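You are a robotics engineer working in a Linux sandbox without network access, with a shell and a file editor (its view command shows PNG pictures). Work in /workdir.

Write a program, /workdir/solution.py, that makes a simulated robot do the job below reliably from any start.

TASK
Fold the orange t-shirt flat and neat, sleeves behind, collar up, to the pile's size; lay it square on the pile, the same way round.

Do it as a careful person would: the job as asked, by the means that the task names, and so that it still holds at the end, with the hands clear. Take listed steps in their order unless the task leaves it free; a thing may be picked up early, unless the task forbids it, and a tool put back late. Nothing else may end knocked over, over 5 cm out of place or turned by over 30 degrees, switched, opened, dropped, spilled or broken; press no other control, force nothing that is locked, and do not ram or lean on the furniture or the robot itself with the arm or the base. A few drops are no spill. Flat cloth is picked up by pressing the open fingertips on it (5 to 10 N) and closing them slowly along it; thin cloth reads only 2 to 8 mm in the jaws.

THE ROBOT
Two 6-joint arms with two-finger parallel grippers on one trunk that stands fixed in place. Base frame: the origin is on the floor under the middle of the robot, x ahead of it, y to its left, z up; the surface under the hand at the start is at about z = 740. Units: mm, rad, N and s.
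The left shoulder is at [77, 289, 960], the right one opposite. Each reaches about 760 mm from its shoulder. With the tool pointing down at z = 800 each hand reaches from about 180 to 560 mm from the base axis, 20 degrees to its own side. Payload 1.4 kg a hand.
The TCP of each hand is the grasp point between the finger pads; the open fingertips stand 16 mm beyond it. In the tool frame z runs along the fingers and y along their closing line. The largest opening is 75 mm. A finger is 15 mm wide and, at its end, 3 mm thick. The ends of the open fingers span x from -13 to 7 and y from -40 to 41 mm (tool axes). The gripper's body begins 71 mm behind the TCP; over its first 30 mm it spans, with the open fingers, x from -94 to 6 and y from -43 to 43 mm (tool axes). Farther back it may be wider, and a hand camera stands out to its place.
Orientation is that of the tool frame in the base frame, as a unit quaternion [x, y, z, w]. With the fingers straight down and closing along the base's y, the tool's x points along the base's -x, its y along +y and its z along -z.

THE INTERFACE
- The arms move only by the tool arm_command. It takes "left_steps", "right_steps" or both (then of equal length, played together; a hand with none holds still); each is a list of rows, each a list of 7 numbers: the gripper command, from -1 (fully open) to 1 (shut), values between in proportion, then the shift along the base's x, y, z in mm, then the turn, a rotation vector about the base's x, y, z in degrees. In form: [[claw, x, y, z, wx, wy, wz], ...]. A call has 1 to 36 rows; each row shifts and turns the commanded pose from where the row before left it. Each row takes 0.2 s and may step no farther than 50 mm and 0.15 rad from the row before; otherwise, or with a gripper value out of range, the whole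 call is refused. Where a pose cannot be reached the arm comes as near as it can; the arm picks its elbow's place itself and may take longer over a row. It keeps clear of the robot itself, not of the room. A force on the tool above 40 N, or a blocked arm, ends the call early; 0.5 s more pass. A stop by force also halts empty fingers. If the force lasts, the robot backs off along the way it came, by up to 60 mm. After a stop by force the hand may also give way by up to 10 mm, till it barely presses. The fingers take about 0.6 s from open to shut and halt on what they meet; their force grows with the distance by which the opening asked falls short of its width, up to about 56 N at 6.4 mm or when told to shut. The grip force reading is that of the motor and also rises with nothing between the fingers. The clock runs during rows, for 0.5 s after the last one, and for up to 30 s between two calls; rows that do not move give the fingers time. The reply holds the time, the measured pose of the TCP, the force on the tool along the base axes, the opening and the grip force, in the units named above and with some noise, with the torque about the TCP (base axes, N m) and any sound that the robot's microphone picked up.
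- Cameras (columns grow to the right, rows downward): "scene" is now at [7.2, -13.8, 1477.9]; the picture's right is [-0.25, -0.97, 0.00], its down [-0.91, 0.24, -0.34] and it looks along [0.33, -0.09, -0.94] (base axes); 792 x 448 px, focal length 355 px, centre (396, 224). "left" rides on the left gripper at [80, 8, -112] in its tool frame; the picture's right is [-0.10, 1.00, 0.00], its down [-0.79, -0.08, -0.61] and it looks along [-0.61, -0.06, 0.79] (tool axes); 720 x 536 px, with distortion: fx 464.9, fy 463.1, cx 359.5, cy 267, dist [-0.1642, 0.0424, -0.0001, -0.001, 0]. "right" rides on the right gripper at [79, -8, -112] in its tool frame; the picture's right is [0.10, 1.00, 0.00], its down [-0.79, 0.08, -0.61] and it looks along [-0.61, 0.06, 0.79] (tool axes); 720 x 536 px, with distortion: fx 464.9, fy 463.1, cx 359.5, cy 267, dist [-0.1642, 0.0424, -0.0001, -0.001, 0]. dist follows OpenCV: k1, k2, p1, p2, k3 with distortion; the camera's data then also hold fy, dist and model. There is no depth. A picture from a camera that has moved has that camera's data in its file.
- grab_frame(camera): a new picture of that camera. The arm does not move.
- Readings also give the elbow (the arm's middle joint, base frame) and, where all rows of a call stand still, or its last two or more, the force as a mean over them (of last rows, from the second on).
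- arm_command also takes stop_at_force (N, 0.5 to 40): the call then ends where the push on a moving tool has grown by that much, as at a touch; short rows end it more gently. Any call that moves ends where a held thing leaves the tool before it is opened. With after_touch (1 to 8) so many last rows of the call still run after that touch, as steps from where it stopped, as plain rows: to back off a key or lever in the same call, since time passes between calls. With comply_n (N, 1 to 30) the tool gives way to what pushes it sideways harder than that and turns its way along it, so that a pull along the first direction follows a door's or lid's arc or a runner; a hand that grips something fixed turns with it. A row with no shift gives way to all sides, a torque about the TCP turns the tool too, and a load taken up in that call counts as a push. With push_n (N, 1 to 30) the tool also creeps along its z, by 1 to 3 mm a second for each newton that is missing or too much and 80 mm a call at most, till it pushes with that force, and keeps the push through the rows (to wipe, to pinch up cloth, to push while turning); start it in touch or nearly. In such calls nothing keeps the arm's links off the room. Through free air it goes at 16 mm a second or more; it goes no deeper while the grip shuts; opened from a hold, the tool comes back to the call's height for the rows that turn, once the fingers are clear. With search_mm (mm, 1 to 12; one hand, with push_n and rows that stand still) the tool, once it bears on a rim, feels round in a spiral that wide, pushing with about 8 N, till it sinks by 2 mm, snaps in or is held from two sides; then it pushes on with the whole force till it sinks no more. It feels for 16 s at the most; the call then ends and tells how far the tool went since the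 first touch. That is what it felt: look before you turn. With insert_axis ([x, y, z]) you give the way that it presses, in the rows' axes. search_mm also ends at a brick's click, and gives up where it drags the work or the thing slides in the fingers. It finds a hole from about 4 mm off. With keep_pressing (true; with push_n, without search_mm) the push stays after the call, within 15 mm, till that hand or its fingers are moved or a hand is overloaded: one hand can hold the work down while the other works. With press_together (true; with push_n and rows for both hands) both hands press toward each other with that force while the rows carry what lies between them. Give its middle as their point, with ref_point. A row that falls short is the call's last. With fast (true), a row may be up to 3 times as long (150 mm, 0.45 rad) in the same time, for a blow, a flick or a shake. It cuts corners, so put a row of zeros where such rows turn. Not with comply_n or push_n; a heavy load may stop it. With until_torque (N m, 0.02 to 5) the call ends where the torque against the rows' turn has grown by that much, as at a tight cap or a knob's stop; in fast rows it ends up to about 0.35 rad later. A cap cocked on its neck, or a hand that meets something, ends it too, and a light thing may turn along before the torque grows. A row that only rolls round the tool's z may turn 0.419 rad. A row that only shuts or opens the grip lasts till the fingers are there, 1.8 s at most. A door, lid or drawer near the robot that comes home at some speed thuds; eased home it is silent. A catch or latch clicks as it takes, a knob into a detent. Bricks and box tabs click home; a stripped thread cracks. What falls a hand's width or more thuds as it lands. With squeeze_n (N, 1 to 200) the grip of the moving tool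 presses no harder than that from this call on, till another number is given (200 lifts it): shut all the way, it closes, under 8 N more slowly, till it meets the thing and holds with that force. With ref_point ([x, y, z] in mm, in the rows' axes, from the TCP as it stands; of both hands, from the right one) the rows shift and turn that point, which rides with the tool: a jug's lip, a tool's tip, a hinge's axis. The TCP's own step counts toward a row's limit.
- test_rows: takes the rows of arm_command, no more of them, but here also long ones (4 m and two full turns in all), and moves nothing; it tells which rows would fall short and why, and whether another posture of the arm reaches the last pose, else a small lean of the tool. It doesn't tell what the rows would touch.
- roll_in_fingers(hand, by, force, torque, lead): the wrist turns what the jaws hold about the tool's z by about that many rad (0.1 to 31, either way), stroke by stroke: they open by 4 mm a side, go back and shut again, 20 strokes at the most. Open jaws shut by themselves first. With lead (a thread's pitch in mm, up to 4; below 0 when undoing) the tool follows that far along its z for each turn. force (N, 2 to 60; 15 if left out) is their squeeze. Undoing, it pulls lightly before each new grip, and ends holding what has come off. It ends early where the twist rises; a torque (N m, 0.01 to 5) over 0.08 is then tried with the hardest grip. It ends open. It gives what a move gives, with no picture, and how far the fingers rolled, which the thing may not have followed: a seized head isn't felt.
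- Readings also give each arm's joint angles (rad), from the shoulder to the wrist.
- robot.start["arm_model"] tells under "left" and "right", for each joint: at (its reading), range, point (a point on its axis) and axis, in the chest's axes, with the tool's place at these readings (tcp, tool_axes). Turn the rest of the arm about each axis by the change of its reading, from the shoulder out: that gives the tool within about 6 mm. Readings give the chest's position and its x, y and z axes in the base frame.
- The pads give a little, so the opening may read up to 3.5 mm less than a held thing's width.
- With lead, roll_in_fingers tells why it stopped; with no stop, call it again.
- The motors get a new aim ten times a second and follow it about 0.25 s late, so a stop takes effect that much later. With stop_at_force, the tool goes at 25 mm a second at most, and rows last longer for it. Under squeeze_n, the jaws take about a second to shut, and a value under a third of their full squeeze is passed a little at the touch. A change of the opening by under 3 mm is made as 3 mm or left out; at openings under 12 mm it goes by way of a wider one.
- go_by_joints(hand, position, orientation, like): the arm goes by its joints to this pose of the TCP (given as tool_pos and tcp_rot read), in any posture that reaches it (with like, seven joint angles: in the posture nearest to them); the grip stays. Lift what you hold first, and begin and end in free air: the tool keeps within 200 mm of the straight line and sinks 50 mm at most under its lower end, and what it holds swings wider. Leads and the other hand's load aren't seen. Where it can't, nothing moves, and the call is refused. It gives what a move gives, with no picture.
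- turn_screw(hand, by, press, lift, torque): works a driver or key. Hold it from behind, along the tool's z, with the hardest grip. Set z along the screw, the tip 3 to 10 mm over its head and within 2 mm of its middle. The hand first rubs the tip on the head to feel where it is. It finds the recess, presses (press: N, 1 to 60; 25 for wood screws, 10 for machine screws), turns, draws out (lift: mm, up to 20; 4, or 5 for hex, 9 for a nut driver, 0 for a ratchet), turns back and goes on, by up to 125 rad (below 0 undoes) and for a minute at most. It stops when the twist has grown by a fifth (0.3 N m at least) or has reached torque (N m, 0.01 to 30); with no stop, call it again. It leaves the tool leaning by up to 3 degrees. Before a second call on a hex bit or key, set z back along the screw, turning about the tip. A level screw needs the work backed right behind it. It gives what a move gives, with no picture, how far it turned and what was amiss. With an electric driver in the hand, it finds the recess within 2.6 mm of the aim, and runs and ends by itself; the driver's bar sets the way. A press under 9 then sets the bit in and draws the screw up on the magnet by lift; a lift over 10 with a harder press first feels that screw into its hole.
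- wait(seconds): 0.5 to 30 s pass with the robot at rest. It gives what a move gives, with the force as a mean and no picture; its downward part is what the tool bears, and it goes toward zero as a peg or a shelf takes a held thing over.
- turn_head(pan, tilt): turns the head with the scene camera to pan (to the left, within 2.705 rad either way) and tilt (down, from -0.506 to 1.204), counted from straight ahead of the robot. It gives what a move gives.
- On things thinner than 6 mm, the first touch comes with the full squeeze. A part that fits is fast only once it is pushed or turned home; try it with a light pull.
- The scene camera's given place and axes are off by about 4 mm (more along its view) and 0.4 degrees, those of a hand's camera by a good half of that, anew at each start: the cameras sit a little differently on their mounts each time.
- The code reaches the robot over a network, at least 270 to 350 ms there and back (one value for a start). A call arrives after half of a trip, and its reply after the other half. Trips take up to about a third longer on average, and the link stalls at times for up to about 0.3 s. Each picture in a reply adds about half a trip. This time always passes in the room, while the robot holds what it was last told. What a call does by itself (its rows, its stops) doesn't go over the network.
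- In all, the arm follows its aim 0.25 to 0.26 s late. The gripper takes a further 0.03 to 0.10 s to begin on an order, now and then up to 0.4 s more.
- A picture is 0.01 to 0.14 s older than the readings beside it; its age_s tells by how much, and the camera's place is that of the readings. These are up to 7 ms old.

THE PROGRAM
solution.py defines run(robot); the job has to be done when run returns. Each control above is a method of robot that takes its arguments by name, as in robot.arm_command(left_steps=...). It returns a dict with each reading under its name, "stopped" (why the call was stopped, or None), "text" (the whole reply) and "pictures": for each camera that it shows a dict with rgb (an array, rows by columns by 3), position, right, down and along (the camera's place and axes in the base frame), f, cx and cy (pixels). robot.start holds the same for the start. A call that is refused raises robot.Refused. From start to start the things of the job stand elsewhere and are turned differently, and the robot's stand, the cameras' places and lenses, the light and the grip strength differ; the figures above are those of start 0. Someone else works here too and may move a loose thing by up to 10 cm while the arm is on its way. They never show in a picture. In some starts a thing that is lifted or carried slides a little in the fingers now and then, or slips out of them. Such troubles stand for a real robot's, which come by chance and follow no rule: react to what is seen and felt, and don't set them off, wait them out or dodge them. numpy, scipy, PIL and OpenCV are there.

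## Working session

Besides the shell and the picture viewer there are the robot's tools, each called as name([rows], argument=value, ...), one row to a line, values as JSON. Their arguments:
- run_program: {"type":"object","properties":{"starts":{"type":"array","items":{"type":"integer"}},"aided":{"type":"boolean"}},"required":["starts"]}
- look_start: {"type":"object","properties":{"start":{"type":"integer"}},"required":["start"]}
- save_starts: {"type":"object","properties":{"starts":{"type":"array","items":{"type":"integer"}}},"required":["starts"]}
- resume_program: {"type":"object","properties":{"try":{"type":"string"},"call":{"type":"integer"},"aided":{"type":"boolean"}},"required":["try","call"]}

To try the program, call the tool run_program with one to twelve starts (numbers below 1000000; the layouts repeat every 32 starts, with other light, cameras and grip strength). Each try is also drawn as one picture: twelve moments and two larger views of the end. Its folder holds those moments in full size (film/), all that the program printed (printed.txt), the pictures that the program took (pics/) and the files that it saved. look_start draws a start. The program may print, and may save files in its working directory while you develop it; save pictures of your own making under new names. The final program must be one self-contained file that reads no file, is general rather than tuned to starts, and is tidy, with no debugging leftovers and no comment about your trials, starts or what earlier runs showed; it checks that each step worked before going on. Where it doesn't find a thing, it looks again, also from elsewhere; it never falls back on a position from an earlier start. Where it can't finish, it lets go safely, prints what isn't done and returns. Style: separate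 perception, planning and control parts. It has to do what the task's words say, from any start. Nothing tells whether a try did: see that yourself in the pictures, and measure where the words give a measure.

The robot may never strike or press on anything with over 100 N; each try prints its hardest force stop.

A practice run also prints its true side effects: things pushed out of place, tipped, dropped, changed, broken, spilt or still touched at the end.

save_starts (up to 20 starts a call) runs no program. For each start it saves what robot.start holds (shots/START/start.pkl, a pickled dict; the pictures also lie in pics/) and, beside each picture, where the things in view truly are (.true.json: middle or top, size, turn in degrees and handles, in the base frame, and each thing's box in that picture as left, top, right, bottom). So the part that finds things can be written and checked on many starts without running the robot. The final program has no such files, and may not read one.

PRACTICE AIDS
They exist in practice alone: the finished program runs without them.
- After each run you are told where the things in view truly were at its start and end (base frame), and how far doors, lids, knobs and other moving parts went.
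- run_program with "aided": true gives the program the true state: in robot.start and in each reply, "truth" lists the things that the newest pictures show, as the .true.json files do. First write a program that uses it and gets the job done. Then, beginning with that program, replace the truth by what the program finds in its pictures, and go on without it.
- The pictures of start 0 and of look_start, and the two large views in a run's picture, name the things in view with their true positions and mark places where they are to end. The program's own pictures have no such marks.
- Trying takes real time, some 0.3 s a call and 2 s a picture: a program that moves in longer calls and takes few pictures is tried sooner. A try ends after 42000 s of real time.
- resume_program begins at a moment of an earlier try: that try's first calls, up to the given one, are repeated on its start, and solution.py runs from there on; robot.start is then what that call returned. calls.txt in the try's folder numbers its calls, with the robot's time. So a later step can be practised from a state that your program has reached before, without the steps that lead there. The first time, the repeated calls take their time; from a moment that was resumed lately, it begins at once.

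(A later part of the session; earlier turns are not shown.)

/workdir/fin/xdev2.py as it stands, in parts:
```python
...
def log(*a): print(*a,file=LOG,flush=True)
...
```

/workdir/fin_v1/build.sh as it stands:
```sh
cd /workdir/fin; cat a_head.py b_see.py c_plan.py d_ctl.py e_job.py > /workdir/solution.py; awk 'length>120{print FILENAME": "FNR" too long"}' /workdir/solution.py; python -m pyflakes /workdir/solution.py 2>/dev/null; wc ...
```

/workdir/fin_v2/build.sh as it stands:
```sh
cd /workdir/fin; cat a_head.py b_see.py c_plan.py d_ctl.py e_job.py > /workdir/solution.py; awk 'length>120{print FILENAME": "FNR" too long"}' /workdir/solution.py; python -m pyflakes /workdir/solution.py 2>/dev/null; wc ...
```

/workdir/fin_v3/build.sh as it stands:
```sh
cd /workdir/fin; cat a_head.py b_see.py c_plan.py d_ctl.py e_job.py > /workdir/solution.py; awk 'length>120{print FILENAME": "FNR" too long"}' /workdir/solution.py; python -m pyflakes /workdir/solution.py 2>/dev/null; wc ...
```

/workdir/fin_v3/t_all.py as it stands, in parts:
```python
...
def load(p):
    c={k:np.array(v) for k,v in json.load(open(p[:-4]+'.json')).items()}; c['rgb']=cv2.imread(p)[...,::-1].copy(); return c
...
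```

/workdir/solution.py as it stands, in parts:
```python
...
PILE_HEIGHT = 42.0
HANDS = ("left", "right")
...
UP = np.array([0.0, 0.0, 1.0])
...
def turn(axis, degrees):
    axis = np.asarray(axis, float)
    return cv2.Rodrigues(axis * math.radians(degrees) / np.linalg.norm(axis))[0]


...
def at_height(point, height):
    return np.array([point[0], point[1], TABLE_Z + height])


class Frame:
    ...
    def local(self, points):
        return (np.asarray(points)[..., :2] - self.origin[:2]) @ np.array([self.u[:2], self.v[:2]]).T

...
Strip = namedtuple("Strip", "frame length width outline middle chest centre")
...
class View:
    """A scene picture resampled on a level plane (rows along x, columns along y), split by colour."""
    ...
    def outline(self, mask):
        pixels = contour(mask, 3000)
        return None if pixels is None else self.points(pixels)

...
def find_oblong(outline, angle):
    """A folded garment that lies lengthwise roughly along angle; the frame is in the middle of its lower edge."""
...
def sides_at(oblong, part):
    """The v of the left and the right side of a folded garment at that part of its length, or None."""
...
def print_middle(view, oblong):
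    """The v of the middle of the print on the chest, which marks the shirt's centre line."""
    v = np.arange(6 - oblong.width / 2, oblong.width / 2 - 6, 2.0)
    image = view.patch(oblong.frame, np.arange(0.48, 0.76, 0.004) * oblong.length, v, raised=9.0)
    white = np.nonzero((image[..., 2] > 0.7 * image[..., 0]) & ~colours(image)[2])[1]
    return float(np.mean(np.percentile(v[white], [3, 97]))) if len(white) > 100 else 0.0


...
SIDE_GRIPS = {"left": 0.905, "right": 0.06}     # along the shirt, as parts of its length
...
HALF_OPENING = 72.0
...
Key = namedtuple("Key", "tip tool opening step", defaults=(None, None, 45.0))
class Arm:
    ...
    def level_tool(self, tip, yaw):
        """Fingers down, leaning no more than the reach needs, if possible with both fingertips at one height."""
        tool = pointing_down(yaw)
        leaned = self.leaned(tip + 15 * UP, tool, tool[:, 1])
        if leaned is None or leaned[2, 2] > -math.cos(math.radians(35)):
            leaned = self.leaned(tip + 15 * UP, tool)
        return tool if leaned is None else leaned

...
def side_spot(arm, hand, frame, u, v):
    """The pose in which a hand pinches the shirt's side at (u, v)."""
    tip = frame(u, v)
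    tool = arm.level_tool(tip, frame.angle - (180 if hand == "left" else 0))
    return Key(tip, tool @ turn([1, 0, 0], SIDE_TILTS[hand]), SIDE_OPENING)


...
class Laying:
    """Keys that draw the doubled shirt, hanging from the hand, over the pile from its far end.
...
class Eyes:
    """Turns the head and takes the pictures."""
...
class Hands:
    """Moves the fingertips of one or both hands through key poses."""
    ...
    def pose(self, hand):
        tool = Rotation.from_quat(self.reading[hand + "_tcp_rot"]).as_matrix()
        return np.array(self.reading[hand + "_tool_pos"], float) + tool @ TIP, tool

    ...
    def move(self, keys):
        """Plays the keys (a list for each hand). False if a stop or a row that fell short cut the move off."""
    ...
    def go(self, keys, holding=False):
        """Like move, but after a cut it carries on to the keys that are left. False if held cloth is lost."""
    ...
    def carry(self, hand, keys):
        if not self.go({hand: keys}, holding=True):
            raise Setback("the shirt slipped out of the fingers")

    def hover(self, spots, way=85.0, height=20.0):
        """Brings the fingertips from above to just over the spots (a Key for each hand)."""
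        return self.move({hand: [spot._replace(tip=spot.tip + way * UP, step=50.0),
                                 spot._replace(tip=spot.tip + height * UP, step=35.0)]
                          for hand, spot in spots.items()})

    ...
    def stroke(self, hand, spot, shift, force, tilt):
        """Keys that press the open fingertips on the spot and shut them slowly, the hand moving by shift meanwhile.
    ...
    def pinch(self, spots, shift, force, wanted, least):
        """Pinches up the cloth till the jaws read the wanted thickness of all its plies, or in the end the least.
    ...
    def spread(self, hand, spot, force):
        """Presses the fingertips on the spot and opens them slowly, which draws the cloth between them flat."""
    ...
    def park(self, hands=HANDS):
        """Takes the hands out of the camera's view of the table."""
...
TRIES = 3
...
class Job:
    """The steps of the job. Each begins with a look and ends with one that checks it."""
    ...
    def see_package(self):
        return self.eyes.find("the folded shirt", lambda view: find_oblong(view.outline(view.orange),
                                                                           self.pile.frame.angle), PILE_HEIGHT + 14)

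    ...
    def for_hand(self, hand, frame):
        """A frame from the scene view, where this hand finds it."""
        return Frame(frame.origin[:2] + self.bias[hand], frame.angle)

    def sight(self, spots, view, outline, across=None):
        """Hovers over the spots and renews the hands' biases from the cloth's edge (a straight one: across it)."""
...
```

```bash
cd /workdir; for i in 1 2 3 4 5 6; do echo "== e$i"; cat dev/e$i.py | cut -c1-170; done; ls runs/002_start1 runs/004_start0; cat runs/002_start1/printed.txt | head -30
```

```text
== e1
def run(robot):
    b=Bot(robot)
    print(robot.start.get('truth'))
    b.go('park',left=((250,480,1000),Rz(30)@DOWN),right=((200,-620,1000),Rz(-60)@DOWN))
    print(b.last['text'])
    r=robot.turn_head(pan=-0.15,tilt=1.1); print(r['text'])
    b.snap()
    b.rows({h:[[-1,0,0,0,0,0,0]]*2 for h in HANDS},'zero')
    b.rows({h:[[-1,0,0,0,0,0,0]]*2 for h in HANDS},'zero')
    b.go('above',left=((300,60,900),DOWN),right=((325,-150,900),DOWN))
    b.go('above',left=((300,60,790),DOWN),right=((325,-150,790),DOWN))
    b.snap('left');b.snap('right')
    b.rows({h:[[-1,0,0,-4,0,0,0]]*5 for h in HANDS},'down')
    b.rows({h:[[-1,0,0,0,0,0,0]]*10 for h in HANDS},'push',push_n=7)
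    print(b.last['text'])
    b.rows({h:[[c,0,0,0,0,0,0] for c in np.linspace(-0.9,1,12)] for h in HANDS},'close',push_n=7)
    print(b.last['text'])
    b.snap('left');b.snap('right')
    b.rows({h:[[1,0,0,20,0,0,0]]*7 for h in HANDS},'lift')
    b.snap();b.snap('left');b.snap('right')
== e2
VAR={(205,40):dict(w=45,push=False,H=185,inw=120,out=40,lean=0,un=70,uf=370),
     (210,86):dict(w=70,push=False,H=195,inw=120,out=40,lean=0,un=70,uf=370),
     (205,58):dict(w=35,push=False,H=185,inw=120,out=40,lean=25,un=70,uf=370),
     (207,-10):dict(w=45,push=True,H=185,inw=120,out=60,lean=0,un=70,uf=340)}
def side_fold(b,arms,F,s,P,v0=94.5):
    far,near=('left','right') if s>0 else ('right','left')
    us={far:P['uf'],near:P['un']}
    prof=[(-15,45),(-P['inw']*.55,P['H']*.72),(-P['inw'],P['H']),(-P['inw']+35,P['H']-15),(P['out']-25,32),(P['out'],12)]
    Rs={}
    for h in us:
        pts=[F(us[h],s*v0,-20)]+[F(us[h],s*(v0+d),z) for d,z in prof]
        t=least_tilt(arms[h],pts,F.ang); print(h,'tilt',t); Rs[h]=Rz(F.ang)@Ry(-t)@DOWN
    pinch(b,{h:F(us[h],s*v0) for h in us},Rs,P['w'],push=P['push'])
    lean=Rot.from_rotvec(np.r_[F.u,0]*np.radians(-s*P['lean'])).as_matrix()
    b.path({h:[tcp(F(us[h],s*(v0+d),z),Rs[h]) for d,z in prof[:3]] for h in us},35,'lift')
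    b.snap()
    b.path({h:[tcp(F(us[h],s*(v0+d),z),lean@Rs[h]) for d,z in prof[3:]] for h in us},30,'drape')
    b.snap();b.snap(near)
    b.rows({h:[[claw(25),0,0,0,0,0,0]]+[[claw(25),0,0,20,0,0,0]]+[[claw(25),0,0,45,0,0,0]]*3 for h in us},'release')
    b.go('park',50,**PARK)
    b.snap()
def run(robot):
    b=Bot(robot); arms={h:Arm(robot.start['arm_model'][h],np.array(robot.start['chest position'])) for h in HANDS}
    F=Frame(truth(robot.start)); P=VAR[min(VAR,key=lambda k:np.linalg.norm(F.o-k))]; print(P)
    robot.turn_head(pan=0,tilt=1.1)
    side_fold(b,arms,F,1,P)
== e3
VAR={(205,40):dict(mode='press',w=50,lift=-10,L=(330,90),R=(80,-60)),
     (210,86):dict(mode='pinch',w=45,lift=15,L=(330,110),R=(70,-60)),
     (205,58):dict(mode='pinch',w=45,lift=100,L=(360,95),R=(70,60)),
     (207,-10):dict(mode='pinch',w=32,lift=15,L=(360,95),R=(70,0))}
def run(robot):
    b=Bot(robot); arms={h:Arm(robot.start['arm_model'][h],np.array(robot.start['chest position'])) for h in HANDS}
    F=Frame(truth(robot.start)); P=VAR[min(VAR,key=lambda k:np.linalg.norm(F.o-k))]; print(P)
    robot.turn_head(pan=0,tilt=1.1)
    G=frame_at((415,-150),90)
    uv={'left':P['L'],'right':P['R']}
    tips={h:F(*uv[h]) for h in HANDS}; yaw={'left':heading('left',tips['left']),'right':0}
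    Rs={h:orient(arms[h],h,tips[h]-[0,0,-10],yaw[h]) for h in HANDS}
    if P['mode']=='pinch': pinch(b,tips,Rs,P['w'])
    else:
        b.path({h:[tcp(tips[h]+[0,0,120],Rs[h]),tcp(tips[h]+[0,0,25],Rs[h]),tcp(tips[h]+[0,0,P['lift']],Rs[h])] for h in tips},50,'hover',claw=claw(P['w']))
    way={h:[] for h in HANDS}
    for t in np.linspace(0,1,7):
        H=between(F,G,t)
        for h in HANDS:
            p=H(*uv[h],P['lift'] if t<1 else min(P['lift'],8)); way[h].append(tcp(p,orient(arms[h],h,p,yaw[h]+(H.ang-F.ang)*.85)))
    b.path(way,35,'turn')
    b.snap()
    b.rows({h:[[claw(P['w']),0,0,0.2,0,0,0]]*2+[[claw(P['w']),0,0,25,0,0,0]]+[[claw(P['w']),0,0,45,0,0,0]]*2 for h in HANDS},'release')
    b.go('park',50,left=((250,480,950),Rz(60)@DOWN),right=((300,-420,950),Rz(40)@DOWN))
    b.snap()
== e4
D=dict(mode='pinch',w0=45,lift=15,L=(330,110),R=(70,-40),w=45,H=185,inw=120,out=40,lean=0,un=60,uf=370)
VAR={29:dict(mode='press',w0=50,lift=-10),
     20:dict(),
     25:dict(lift=90,L=(350,95),R=(70,60),w=65,H=200),
     13:dict(w0=32,w=32),
     4:dict(mode='press',w0=0,lift=-8,lean=25),
     6:dict(lift=50,inw=70,out=70),
     22:dict(mode='press',w0=75,lift=-12,L=(300,80),R=(100,-60),un=45,uf=390,w=55),
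     24:dict(w0=60,lift=30,L=(330,140),R=(50,60),un=90,uf=350),
     26:dict(L=(370,150),R=(50,-100),H=150,inw=90),
     11:dict(L=(300,130),R=(50,-40),H=220,inw=150,lean=15)}
HEM={29:(205,40),20:(210,86),25:(205,58),13:(207,-10),4:(193,27),6:(231,7),22:(220,104),24:(240,82),26:(233,75),11:(349,71)}
def run(robot):
    b=Bot(robot)
    F=frame_of(truth(robot.start['truth'])); P={**D,**VAR[min(HEM,key=lambda k:np.linalg.norm(F.o-HEM[k]))]}; log(P)
    pile=truth(robot.start['truth'],'blue')
    robot.turn_head(pan=0,tilt=1.1)
    G=Frame((420,max(-190,pile['centre'][1]+170)),90)
    rotate(b,F,G,P); park(b); b.snap(tag='rotated')
    side_fold(b,frame_of(truth(b.truth)),1,P)
    side_fold(b,frame_of(truth(b.truth),(1,2,4)),-1,P)
== e5
import re
def run(robot):
    b=Bot(robot)
    b.move('p',{'left':[K((330,470,890),pointing_down(-60),0)],'right':[K((400,-300,900),pointing_down(0),0)]})
    first=True
    for yaw in (-90,90,0):
      for tilt in (20,0,-20):
        o=f'yaw {yaw} tilt {tilt}: '
        for y,z in ((-480,795),(-390,795),(-300,795),(-120,750),(-120,890)):
            R=turn([0,1,0],-tilt)@pointing_down(yaw); p=np.array([330.,y,z])
            p0,R0=b.cmd['right']
            rows=[[1,*((p-R@TIP)-(p0-R0@TIP)),*np.degrees(rotvec(R@R0.T))]]+[[1,-10,0,0,0,0,0]]*20
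            r=robot.test_rows(right_steps=[[float(x) for x in q] for q in rows])
            t=r['text']
            if first: log(t[:1500]); log([k for k in r]); first=False
            m=re.search(r'rows? (\d+)([^\n]{0,90})',t)
            o+=f" ({y},{z})->"+(f"{340-10*int(m.group(1))}{'B' if 'body' in t else 'R'}" if m else 'ok')
        log(o)
== e6
PA=[(165,250,35),(150,190,25),(20,100,28)]
PB=[(130,250,35),(125,195,25),(30,165,28),(-50,90,28)]
PC=[(210,250,35),(200,190,25),(50,100,28)]
D=dict(w0=0,f0=6,L=(320,150),R=(55,-105),spread=2,roll=1.,w=45,f=8,v0=92,top=(213,146),arch=False,drag=(25,8),zend=10,lean=0,un=60,uf=365,sp=30,
       wc=50,fc=8,um=218,path=PA,eoff=-5,zc=18,wr=50,leanc=0)
VAR={29:dict(),
     20:dict(w0=50,w=32,wc=70,wr=70,top=(215,152)),
     25:dict(arch=True,path=PB,wc=35,wr=35),
     13:dict(w0=30,top=(185,150),arch=True,path=PC),
     4:dict(top=(245,135),wc=70,wr=70,path=PB,leanc=25),
     6:dict(f0=4,lean=25,drag=(45,20),zc=6,wr=70),
     22:dict(w0=50,f0=4,un=40,uf=385,w=55,top=(205,140),wc=60,zc=6,wr=70),
     24:dict(roll=.7,un=90,uf=345,path=PC,leanc=25),
     26:dict(w=32,top=(190,145),drag=(25,20),wc=75,fc=12,wr=75),
     11:dict(L=(300,150),w=38,f=6,sp=45,path=PB,zc=6,wr=70),
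     8:dict(L=(300,150),w0=50,v0=85,wc=40,wr=40,path=PC),
     3:dict(L=(300,150),spread=6,w=38,arch=True,top=(230,150),wc=60,wr=60)}
HEM={29:(205,40),20:(210,86),25:(205,58),13:(207,-10),4:(193,27),6:(231,7),22:(220,104),24:(240,82),26:(233,75),11:(349,71),8:(266,-46),3:(306,91)}
def run(robot):
    b=Bot(robot)
    F=frame_of(truth(robot.start['truth'])); P={**D,**VAR[min(HEM,key=lambda k:np.linalg.norm(F.o-HEM[k]))]}; log(P)
    pile=b.pile=truth(robot.start['truth'],'blue')
    robot.turn_head(pan=-.1,tilt=1.1)
    G=Frame((430,max(-190,pile['centre'][1]+175)),94)
    rotate2(b,F,G,P); park2(b); b.snap(tag='rotated')
    side_fold2(b,frame_of(truth(b.truth)),1,P)
    pic=side_fold2(b,frame_of(truth(b.truth),(1,2,4)),-1,P)
    carry(b,strip_frame(pic),P)
runs/002_start1:
pics

runs/004_start0:
calls.txt
film
film.png
pics
printed.txt
solution.pycat: runs/002_start1/printed.txt: No such file or directory
```

```bash
cd /workdir; cat > /tmp/c1.py <<'E'
import glob,cv2,numpy as np,sys
rows=[]
for d in sorted(glob.glob('/workdir/runs/008_start*'))[:12]:
    P=sorted(glob.glob(d+'/pics/*_scene.png'))
    ims=[]
    for p in P[-4:]:
        im=cv2.imread(p)[60:330,300:640]; cv2.putText(im,d[-8:]+p[-14:-10],(4,14),0,.5,(0,0,255),1); ims.append(cv2.resize(im,(212,168),interpolation=cv2.INTER_AREA))
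    rows.append(np.hstack(ims))
cv2.imwrite('/tmp/a.png',np.hstack([np.vstack(rows[:6]),np.vstack(rows[6:12])]))
E
python /tmp/c1.py; ls runs/008_start3/pics | grep png | tr '\n' ' '; tail -40 runs/008_start3/solution.py | head -5; grep -n "def carry" -A32 dev/devlib2.py | cut -c1-200
```

```text
000_left.png 000_right.png 000_scene.png 007_scene.png 011_scene.png 016_scene.png 020_scene.png 025_scene.png 029_scene.png 030_right.png 032_scene.png 034_scene.png 035_right.png 039_scene.png     pinch2(b,{h:tip},{h:R},w,np.zeros(3),force=P['fc'],soft=3)
    b.move('hang',{h:[K(tip+[0,0,40],R,None,25),K(S(P['um']+20,0,290),R,None,35)]})
    b.snap(tag='hanging'); b.snap('right')
    t=truth(b.truth,'blue') or b.pile; Q=Frame(t['centre'],t['yaw']+90); top=42
    R=pointing_down(Q.ang-90); end=-114.5+w/2+P['eoff']
53:def carry(b,S,P):
54-    h='right'; arm=b.arms[h]; w=P['wc']
55-    tip=S(P['um'],0); R=level(arm,tip,S.ang-90)
56-    pinch2(b,{h:tip},{h:R},w,np.zeros(3),force=P['fc'],soft=3)
57-    b.move('hang',{h:[K(tip+[0,0,40],R,None,25),K(S(P['um']+20,0,290),R,None,35)]})
58-    b.snap(tag='hanging'); b.snap('right')
59-    t=truth(b.truth,'blue') or b.pile; Q=Frame(t['centre'],t['yaw']+90); top=42
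60-    R=pointing_down(Q.ang-90); end=-114.5+w/2+P['eoff']
61-    path=[K(Q(x,0,top+z),R,None,sp) for x,z,sp in P['path']]
62-    R_end=turn(flat(Q.v),np.clip(215-Q(end,0)[0],0,22)-(P['leanc'] if Q(end,0)[0]>260 else 0))@R
63-    b.move('over',{h:path[:1]}); b.snap(tag='over')
64-    b.move('lay',{h:path[1:]+[K(Q(end+25,0,top+28),R_end,None,25),K(Q(end,0,top+P['zc']),R_end,None,15)]})
65-    b.snap(tag='laid'); b.snap('right')
66-    release2(b,[h],P['wr'],shift=np.array([25.,0,0]))
67-    b.move('away',{h:[K((330,-640,930),pointing_down(-70),None,50)]}); b.snap(tag='end')
```

View /tmp/a.png

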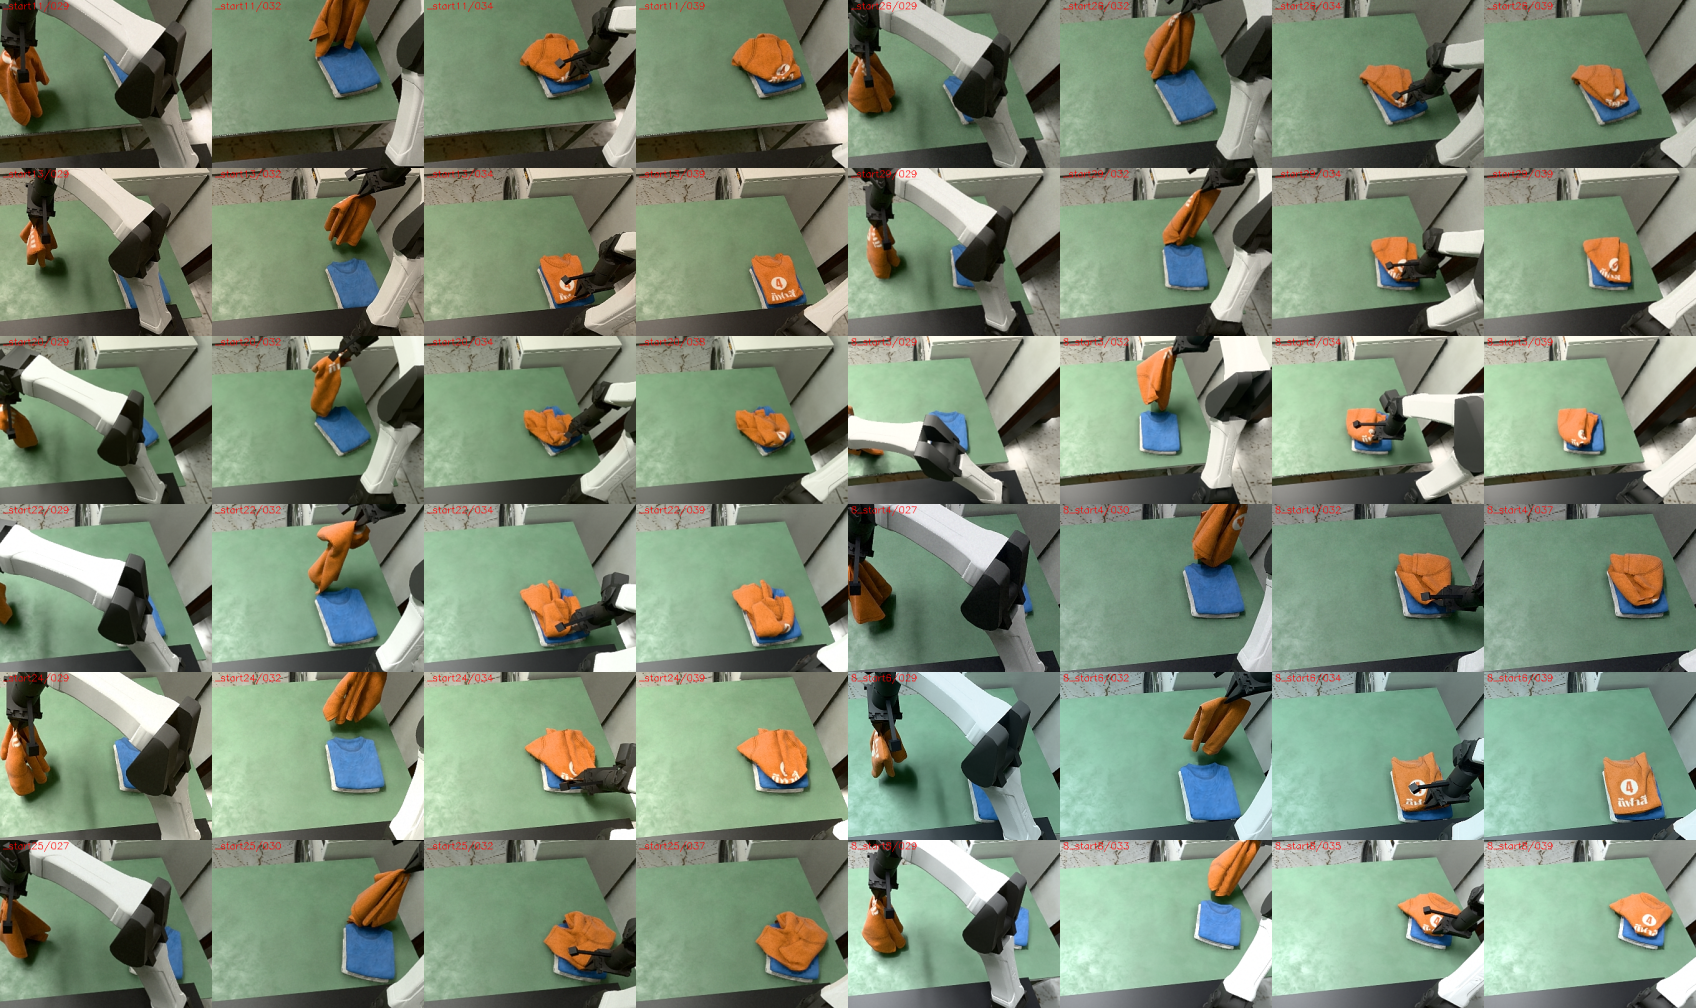

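```bash
cd /workdir/runs; for r in 004 007 011 012 025 026 027; do for d in $(ls -d ${r}_start* | head -12); do echo "$d $(stat -c %y $d/solution.py | cut -c6-19) first $(stat -c %y $d/pics/000_scene.png | cut -c12-19) end $(stat -c %y $d/calls.txt | cut -c12-19) $(tail -1 $d/calls.txt)"; done; done; nproc
```

```text
004_start0 12-29 16:40:56 first 00:00:00 end 00:00:00 18 30.6 s grab_frame
007_start13 12-29 17:54:53 first 00:00:00 end 00:00:00 46 17.7 s test_rows
011_start13 12-29 20:15:53 first  end 00:00:00 4 10.5 s arm_command
012_start6 12-29 20:17:11 first  end 00:00:00 4 10.5 s arm_command
025_start88 12-30 14:26:05 first 00:00:00 end 00:00:00 98 190.6 s grab_frame
025_start89 12-30 14:26:06 first 00:00:00 end 00:00:00 84 173.9 s grab_frame
025_start90 12-30 14:26:06 first 00:00:00 end 00:00:00 66 118.5 s grab_frame
025_start91 12-30 14:26:06 first 00:00:00 end 00:00:00 89 175.7 s grab_frame
025_start92 12-30 14:26:05 first 00:00:00 end 00:00:00 66 127.6 s grab_frame
025_start93 12-30 14:26:04 first 00:00:00 end 00:00:00 70 134.3 s grab_frame
025_start94 12-30 14:26:36 first 00:00:00 end 00:00:00 103 206.0 s grab_frame
025_start95 12-30 14:26:39 first 00:00:00 end 00:00:00 77 154.5 s grab_frame
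025_start96 12-30 14:26:36 first 00:00:00 end 00:00:00 69 131.2 s grab_frame
025_start97 12-30 14:26:39 first 00:00:00 end 00:00:00 71 141.3 s grab_frame
025_start98 12-30 14:26:37 first 00:00:00 end 00:00:00 79 160.7 s grab_frame
025_start99 12-30 14:26:37 first 00:00:00 end 00:00:00 82 157.0 s grab_frame
026_start67 12-30 17:17:37 first 00:00:00 end 00:00:00 77 144.9 s grab_frame
026_start72 12-30 17:18:13 first 00:00:00 end 00:00:00 85 160.7 s grab_frame
026_start77 12-30 17:18:12 first 00:00:00 end 00:00:00 80 144.3 s grab_frame
026_start78 12-30 17:17:37 first 00:00:00 end 00:00:00 70 133.2 s grab_frame
026_start81 12-30 17:17:37 first 00:00:00 end 00:00:00 67 128.2 s grab_frame
026_start82 12-30 17:17:37 first 00:00:00 end 00:00:00 77 144.6 s grab_frame
026_start86 12-30 17:17:38 first 00:00:00 end 00:00:00 91 174.2 s grab_frame
026_start87 12-30 17:18:12 first 00:00:00 end 00:00:00 84 160.5 s grab_frame
026_start89 12-30 17:18:09 first 00:00:00 end 00:00:00 82 158.8 s grab_frame
026_start94 12-30 17:18:10 first 00:00:00 end 00:00:00 71 132.0 s grab_frame
026_start98 12-30 17:17:37 first 00:00:00 end 00:00:00 67 123.7 s grab_frame
026_start99 12-30 17:18:11 first 00:00:00 end 00:00:00 90 165.3 s grab_frame
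027_start100 12-30 18:35:57 first 00:00:00 end 00:00:00 79 157.1 s grab_frame
027_start101 12-30 18:35:24 first 00:00:00 end 00:00:00 66 125.7 s grab_frame
027_start102 12-30 18:35:59 first 00:00:00 end 00:00:00 102 188.2 s grab_frame
027_start103 12-30 18:35:58 first 00:00:00 end 00:00:00 69 137.2 s grab_frame
027_start104 12-30 18:35:58 first 00:00:00 end 00:00:00 66 128.2 s grab_frame
027_start105 12-30 18:35:23 first 00:00:00 end 00:00:00 77 150.5 s grab_frame
027_start106 12-30 18:35:52 first 00:00:00 end 00:00:00 76 148.9 s grab_frame
027_start107 12-30 18:35:25 first 00:00:00 end 00:00:00 82 162.0 s grab_frame
027_start108 12-30 18:35:25 first 00:00:00 end 00:00:00 65 124.9 s grab_frame
027_start109 12-30 18:35:55 first 00:00:00 end 00:00:00 72 129.2 s grab_frame
027_start110 12-30 18:35:25 first 00:00:00 end 00:00:00 94 189.9 s grab_frame
027_start131 12-30 18:35:25 first 00:00:00 end 00:00:00 75 147.7 s grab_frame
2
stat: cannot statx '011_start13/pics/000_scene.png': No such file or directory
stat: cannot statx '012_start6/pics/000_scene.png': No such file or directory
```

```bash
cd /workdir/fin; cp -r /workdir/fin /workdir/fin_v4; cat > xg.py <<'E'


PILES={0:(303,-463),1:(368,-380),2:(395,-276),3:(407,-243),4:(435,-399),5:(482,-393),6:(299,-353),7:(515,-362),8:(443,-500),9:(343,-400),10:(342,-426),11:(503,-341),12:(363,-308),13:(293,-383),14:(390,-400),15:(437,-388),16:(321,-301),17:(331,-351),18:(405,-476),19:(302,-484),20:(411,-372),21:(414,-378),22:(321,-323),23:(519,-370),24:(413,-346),25:(324,-404),26:(390,-316),27:(394,-336),28:(447,-328),29:(373,-344),30:(341,-361),31:(403,-401)}
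D0=dict(W=182,to=40,at=(0,),flop=0,direct=0,open=72.0)
VAR={1:dict(),4:dict(to=28),5:dict(at=(-36,36),to=42),7:dict(to=30,flop=25),10:dict(W=172,to=48),12:dict(W=172,to=38),
     15:dict(W=172,at=(-36,36),to=50),21:dict(W=180,direct=62),24:dict(open=55.0),27:dict(W=165,to=55),28:dict(at=(-36,36),to=32),29:dict(W=176,to=36,flop=18)}
P=dict(D0)
def strip_widths(shirt, pile):
    chest, middle = np.ptp(pile.frame.local(pile.outline)[:, 1]) - 1, P['W']-4
    slope = (chest - middle) / (0.85 - 0.48)
    return {hand: middle + slope * (SIDE_GRIPS[hand] - 0.48) for hand in HANDS}
def find_strip(view, shirt):
    oblong = find_oblong(view.outline(view.orange), shirt.frame.angle)
    if oblong is None or abs(oblong.length / shirt.length - 1) > 0.12 or oblong.width > 0.68 * shirt.width:
        return None
    middle, chest = sides_at(oblong, 0.48), sides_at(oblong, 0.84)
    return None if middle is None or chest is None else Strip(*oblong, middle, chest, print_middle(view, oblong))
def gather(self, hand, spot, to, flop, side):
    self.hover({hand: spot}, way=55.0)
    low = self.stroke(hand, spot, np.zeros(3), 9.0, 0.0)[0]
    self.move({hand:[low]})
    openings=[*np.arange(spot.opening-7,to+2,-7),to,to,to]
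    self.move({hand:[Key(low.tip-1.2*(-1)**i*UP,None,o) for i,o in enumerate(openings)]})
    tip=self.aim[hand].tip
    self.go({hand:[Key(at_height(tip,12),step=12.0),Key(at_height(tip+flop*side,14),step=12.0),Key(at_height(tip+flop*side,60))]})
Hands.gather=gather
def pick_up(self, strip, view):
    u, v = strip.length / 2 - 11, strip.middle.mean()
    arm=self.arms['right']
    log('strip',strip.middle,strip.chest,strip.centre,P)
    frame = self.for_hand("right", strip.frame)
    if not P['direct']:
        for du in P['at']:
            self.hands.gather('right',side_spot(arm,'right',frame,u+du,v)._replace(opening=72.0),P['to'],P['flop'],frame.v)
        self.hands.park(['right']); self.eyes.picture('scene')
    tool = arm.level_tool(frame(u, 0, 2), frame.angle - 90)
    self.sight({"right": Key(frame(u, strip.width / 2 - 35, 8), tool, HALF_OPENING)}, View(self.eyes.picture('scene'),8) if 0 else view, self.fresh(strip), across=frame.v[:2])
    frame = self.for_hand("right", strip.frame)
    if P['direct']:
        spot=side_spot(arm,'right',frame,u,v)._replace(opening=float(P['direct']))
        self.hands.pinch({"right": spot}, np.zeros(3), force=10.0, wanted=4, least=4)
        grip, hanging = self.hands.pose("right")[0], strip.length - u - 10
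        self.hands.carry("right", [Key(at_height(grip, 40), spot.tool, None, 25.0), Key(at_height(grip, hanging + 95) + 15 * frame.u, spot.tool, None, 35.0)])
        self.eyes.picture('scene')
        self.turn_extra=90
        return turn(UP,-90)@spot.tool, hanging
    spot = Key(frame(u, v, 2), tool, P['open'])
    self.hands.hover({'right':spot},way=45.0); self.eyes.picture('right')
    self.hands.pinch({"right": spot}, np.zeros(3), force=10.0, wanted=5.6, least=4.0)
    self.eyes.picture('right')
    grip, hanging = self.hands.pose("right")[0], strip.length - u - P['open']/2+3
    self.hands.carry("right", [Key(at_height(grip, 40), tool, None, 25.0),
                               Key(at_height(grip, hanging + 95) + 15 * frame.u, tool, None, 35.0)])
    return tool, hanging
def fresh(self,strip):
    if P['direct']: return strip.outline
    v=View(self.eyes.last,8); return v.outline(v.orange)
_pic=Eyes.picture
def picture(self,camera):
    p=_pic(self,camera)
    if camera=='scene': self.last=p
    return p
Eyes.picture=picture
Job.pick_up=pick_up; Job.fresh=fresh
_still=Job.expect_still
Job.expect_still=lambda self,view: None if view.height==8 else _still(self,view)
_lay=Laying.__init__
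def lay_init(self,arm,centre,tool,hanging):
    _lay(self,arm,centre,tool,hanging)
    if P['direct']: self.tool=turn(UP,90)@self.tool
Laying.__init__=lay_init
def smooth(self):
    arm=self.arms['right']
    for parts,opening in (((0.15,),36.0),((0.42,0.7),40.0),((0.15,),42.0)):
        package, view = self.see_package()
        frame = self.for_hand("right", package.frame)
        for part in parts:
            tip=frame(part*package.length,0,PILE_HEIGHT+16)
            self.hands.spread("right", Key(tip,arm.level_tool(tip,frame.angle),opening), force=6.0)
        self.hands.park(["right"])
Job.smooth=smooth
_run2=run
def run(robot):
    global TRIES
    c=[t for t in robot.start['truth'] if 'blue' in t['name']][0]['centre'][:2]
    k=min(PILES,key=lambda k:math.dist(PILES[k],c)); P.update(VAR.get(k,{})); log('layout',k,P); print(k,P)
    _run2(robot)
E
bash build.sh; cat xdev2.py xg.py >> ../solution.py; python -c "import ast;ast.parse(open('/workdir/solution.py').read())"; cat fake3.py; python - <<'E'
import json,glob
for k in (1,4,5,7,10,12,15,21,24,27,28,29):
    T=json.load(open(glob.glob(f'/workdir/shots/{k}/pics/*scene*.true.json')[0]))['things']; print(k,[t['name'] for t in T])
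E
```

```text
1124 /workdir/solution.py
# replays an earlier run's pictures by step against the kinematic stand-in
import sys,glob,inspect
sys.path[:0]=['/workdir','/workdir/dev']
from fake import *
import solution as S
from sh3 import marks
class F3(Fake):
    def __init__(s,run,k):
        Fake.__init__(s,k%32); s.d=f'/workdir/runs/{run}_start{k}/'; s.M=marks(open(s.d+'log.txt').read()); s.P=sorted(glob.glob(s.d+'pics/*_scene.png')); s.phase=None; s.calls=0
    def arm_command(s,**k):
        names=[f.function for f in inspect.stack()]; s.calls+=1
        if 'place_shirt' in names and 'park' in names: s.phase='rotated'
        if 'release' in names: s.phase={'rotated':'foldA','foldA':'strip'}.get(s.phase,'end')
        if 'bring_over_pile' in names: s.phase='over'
        if 'lay_on_pile' in names and 'carry' in names and s.phase=='over' and 'bring_over_pile' not in names: s.phase='lay'
        o=Fake.arm_command(s,**k); o['text']=''; return o
    def grab_frame(s,camera):
        s.pic=(s.P[s.M[s.phase][-1] if s.phase else 1] if camera=='scene' else sorted(glob.glob(s.d+'pics/*_right.png'))[1])[:-4]
        return Fake.grab_frame(s,camera)
for a in sys.argv[2:]:
    f=F3(sys.argv[1],int(a)); S.run(f); print(a,'time',round(f.st['time']),'calls',f.calls)
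1 ['orange t-shirt', 'folded blue t-shirt', 'folded white t-shirt']
4 ['orange t-shirt', 'folded blue t-shirt', 'folded white t-shirt']
5 ['orange t-shirt', 'folded blue t-shirt', 'folded white t-shirt']
7 ['orange t-shirt', 'folded blue t-shirt', 'folded white t-shirt']
10 ['orange t-shirt', 'folded blue t-shirt', 'folded white t-shirt']
12 ['orange t-shirt', 'folded blue t-shirt', 'folded white t-shirt']
15 ['orange t-shirt', 'folded blue t-shirt', 'folded white t-shirt']
21 ['orange t-shirt', 'folded blue t-shirt', 'folded white t-shirt']
24 ['orange t-shirt', 'folded blue t-shirt', 'folded white t-shirt']
27 ['orange t-shirt', 'folded blue t-shirt', 'folded white t-shirt']
28 ['orange t-shirt', 'folded blue t-shirt', 'folded white t-shirt']
29 ['orange t-shirt', 'folded blue t-shirt', 'folded white t-shirt']
```

```bash
cd /workdir/fin; sed -e 's/^    f=F3(sys.argv\[1\],int(a)); S.run(f)/    f=F3(sys.argv[1],int(a)); f.start["truth"]=[{"name":"blue","centre":list(S.PILES[int(os.environ["V"])])}]; S.P.update(S.D0); S.run(f)/' -e 's/^import sys,glob,inspect/import sys,glob,inspect,os/' fake3.py > fake4.py; for v in 5 21 7; do V=$v timeout 250 python fake4.py 021 18 2>&1 | tail -4; done
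```

```text
5 {'W': 182, 'to': 42, 'at': (-36, 36), 'flop': 0, 'direct': 0, 'open': 72.0}
The shirt is folded and lies on the pile: against the pile its length differs by -5 mm, its width by 3 mm, its edges by up to 5 mm and its direction by -2 degrees
18 time 194 calls 71
21 {'W': 180, 'to': 40, 'at': (0,), 'flop': 0, 'direct': 62, 'open': 72.0}
The shirt is folded and lies on the pile: against the pile its length differs by -5 mm, its width by 3 mm, its edges by up to 5 mm and its direction by -2 degrees
18 time 173 calls 61
7 {'W': 182, 'to': 30, 'at': (0,), 'flop': 25, 'direct': 0, 'open': 72.0}
The shirt is folded and lies on the pile: against the pile its length differs by -5 mm, its width by 3 mm, its edges by up to 5 mm and its direction by -2 degrees
18 time 188 calls 67
```

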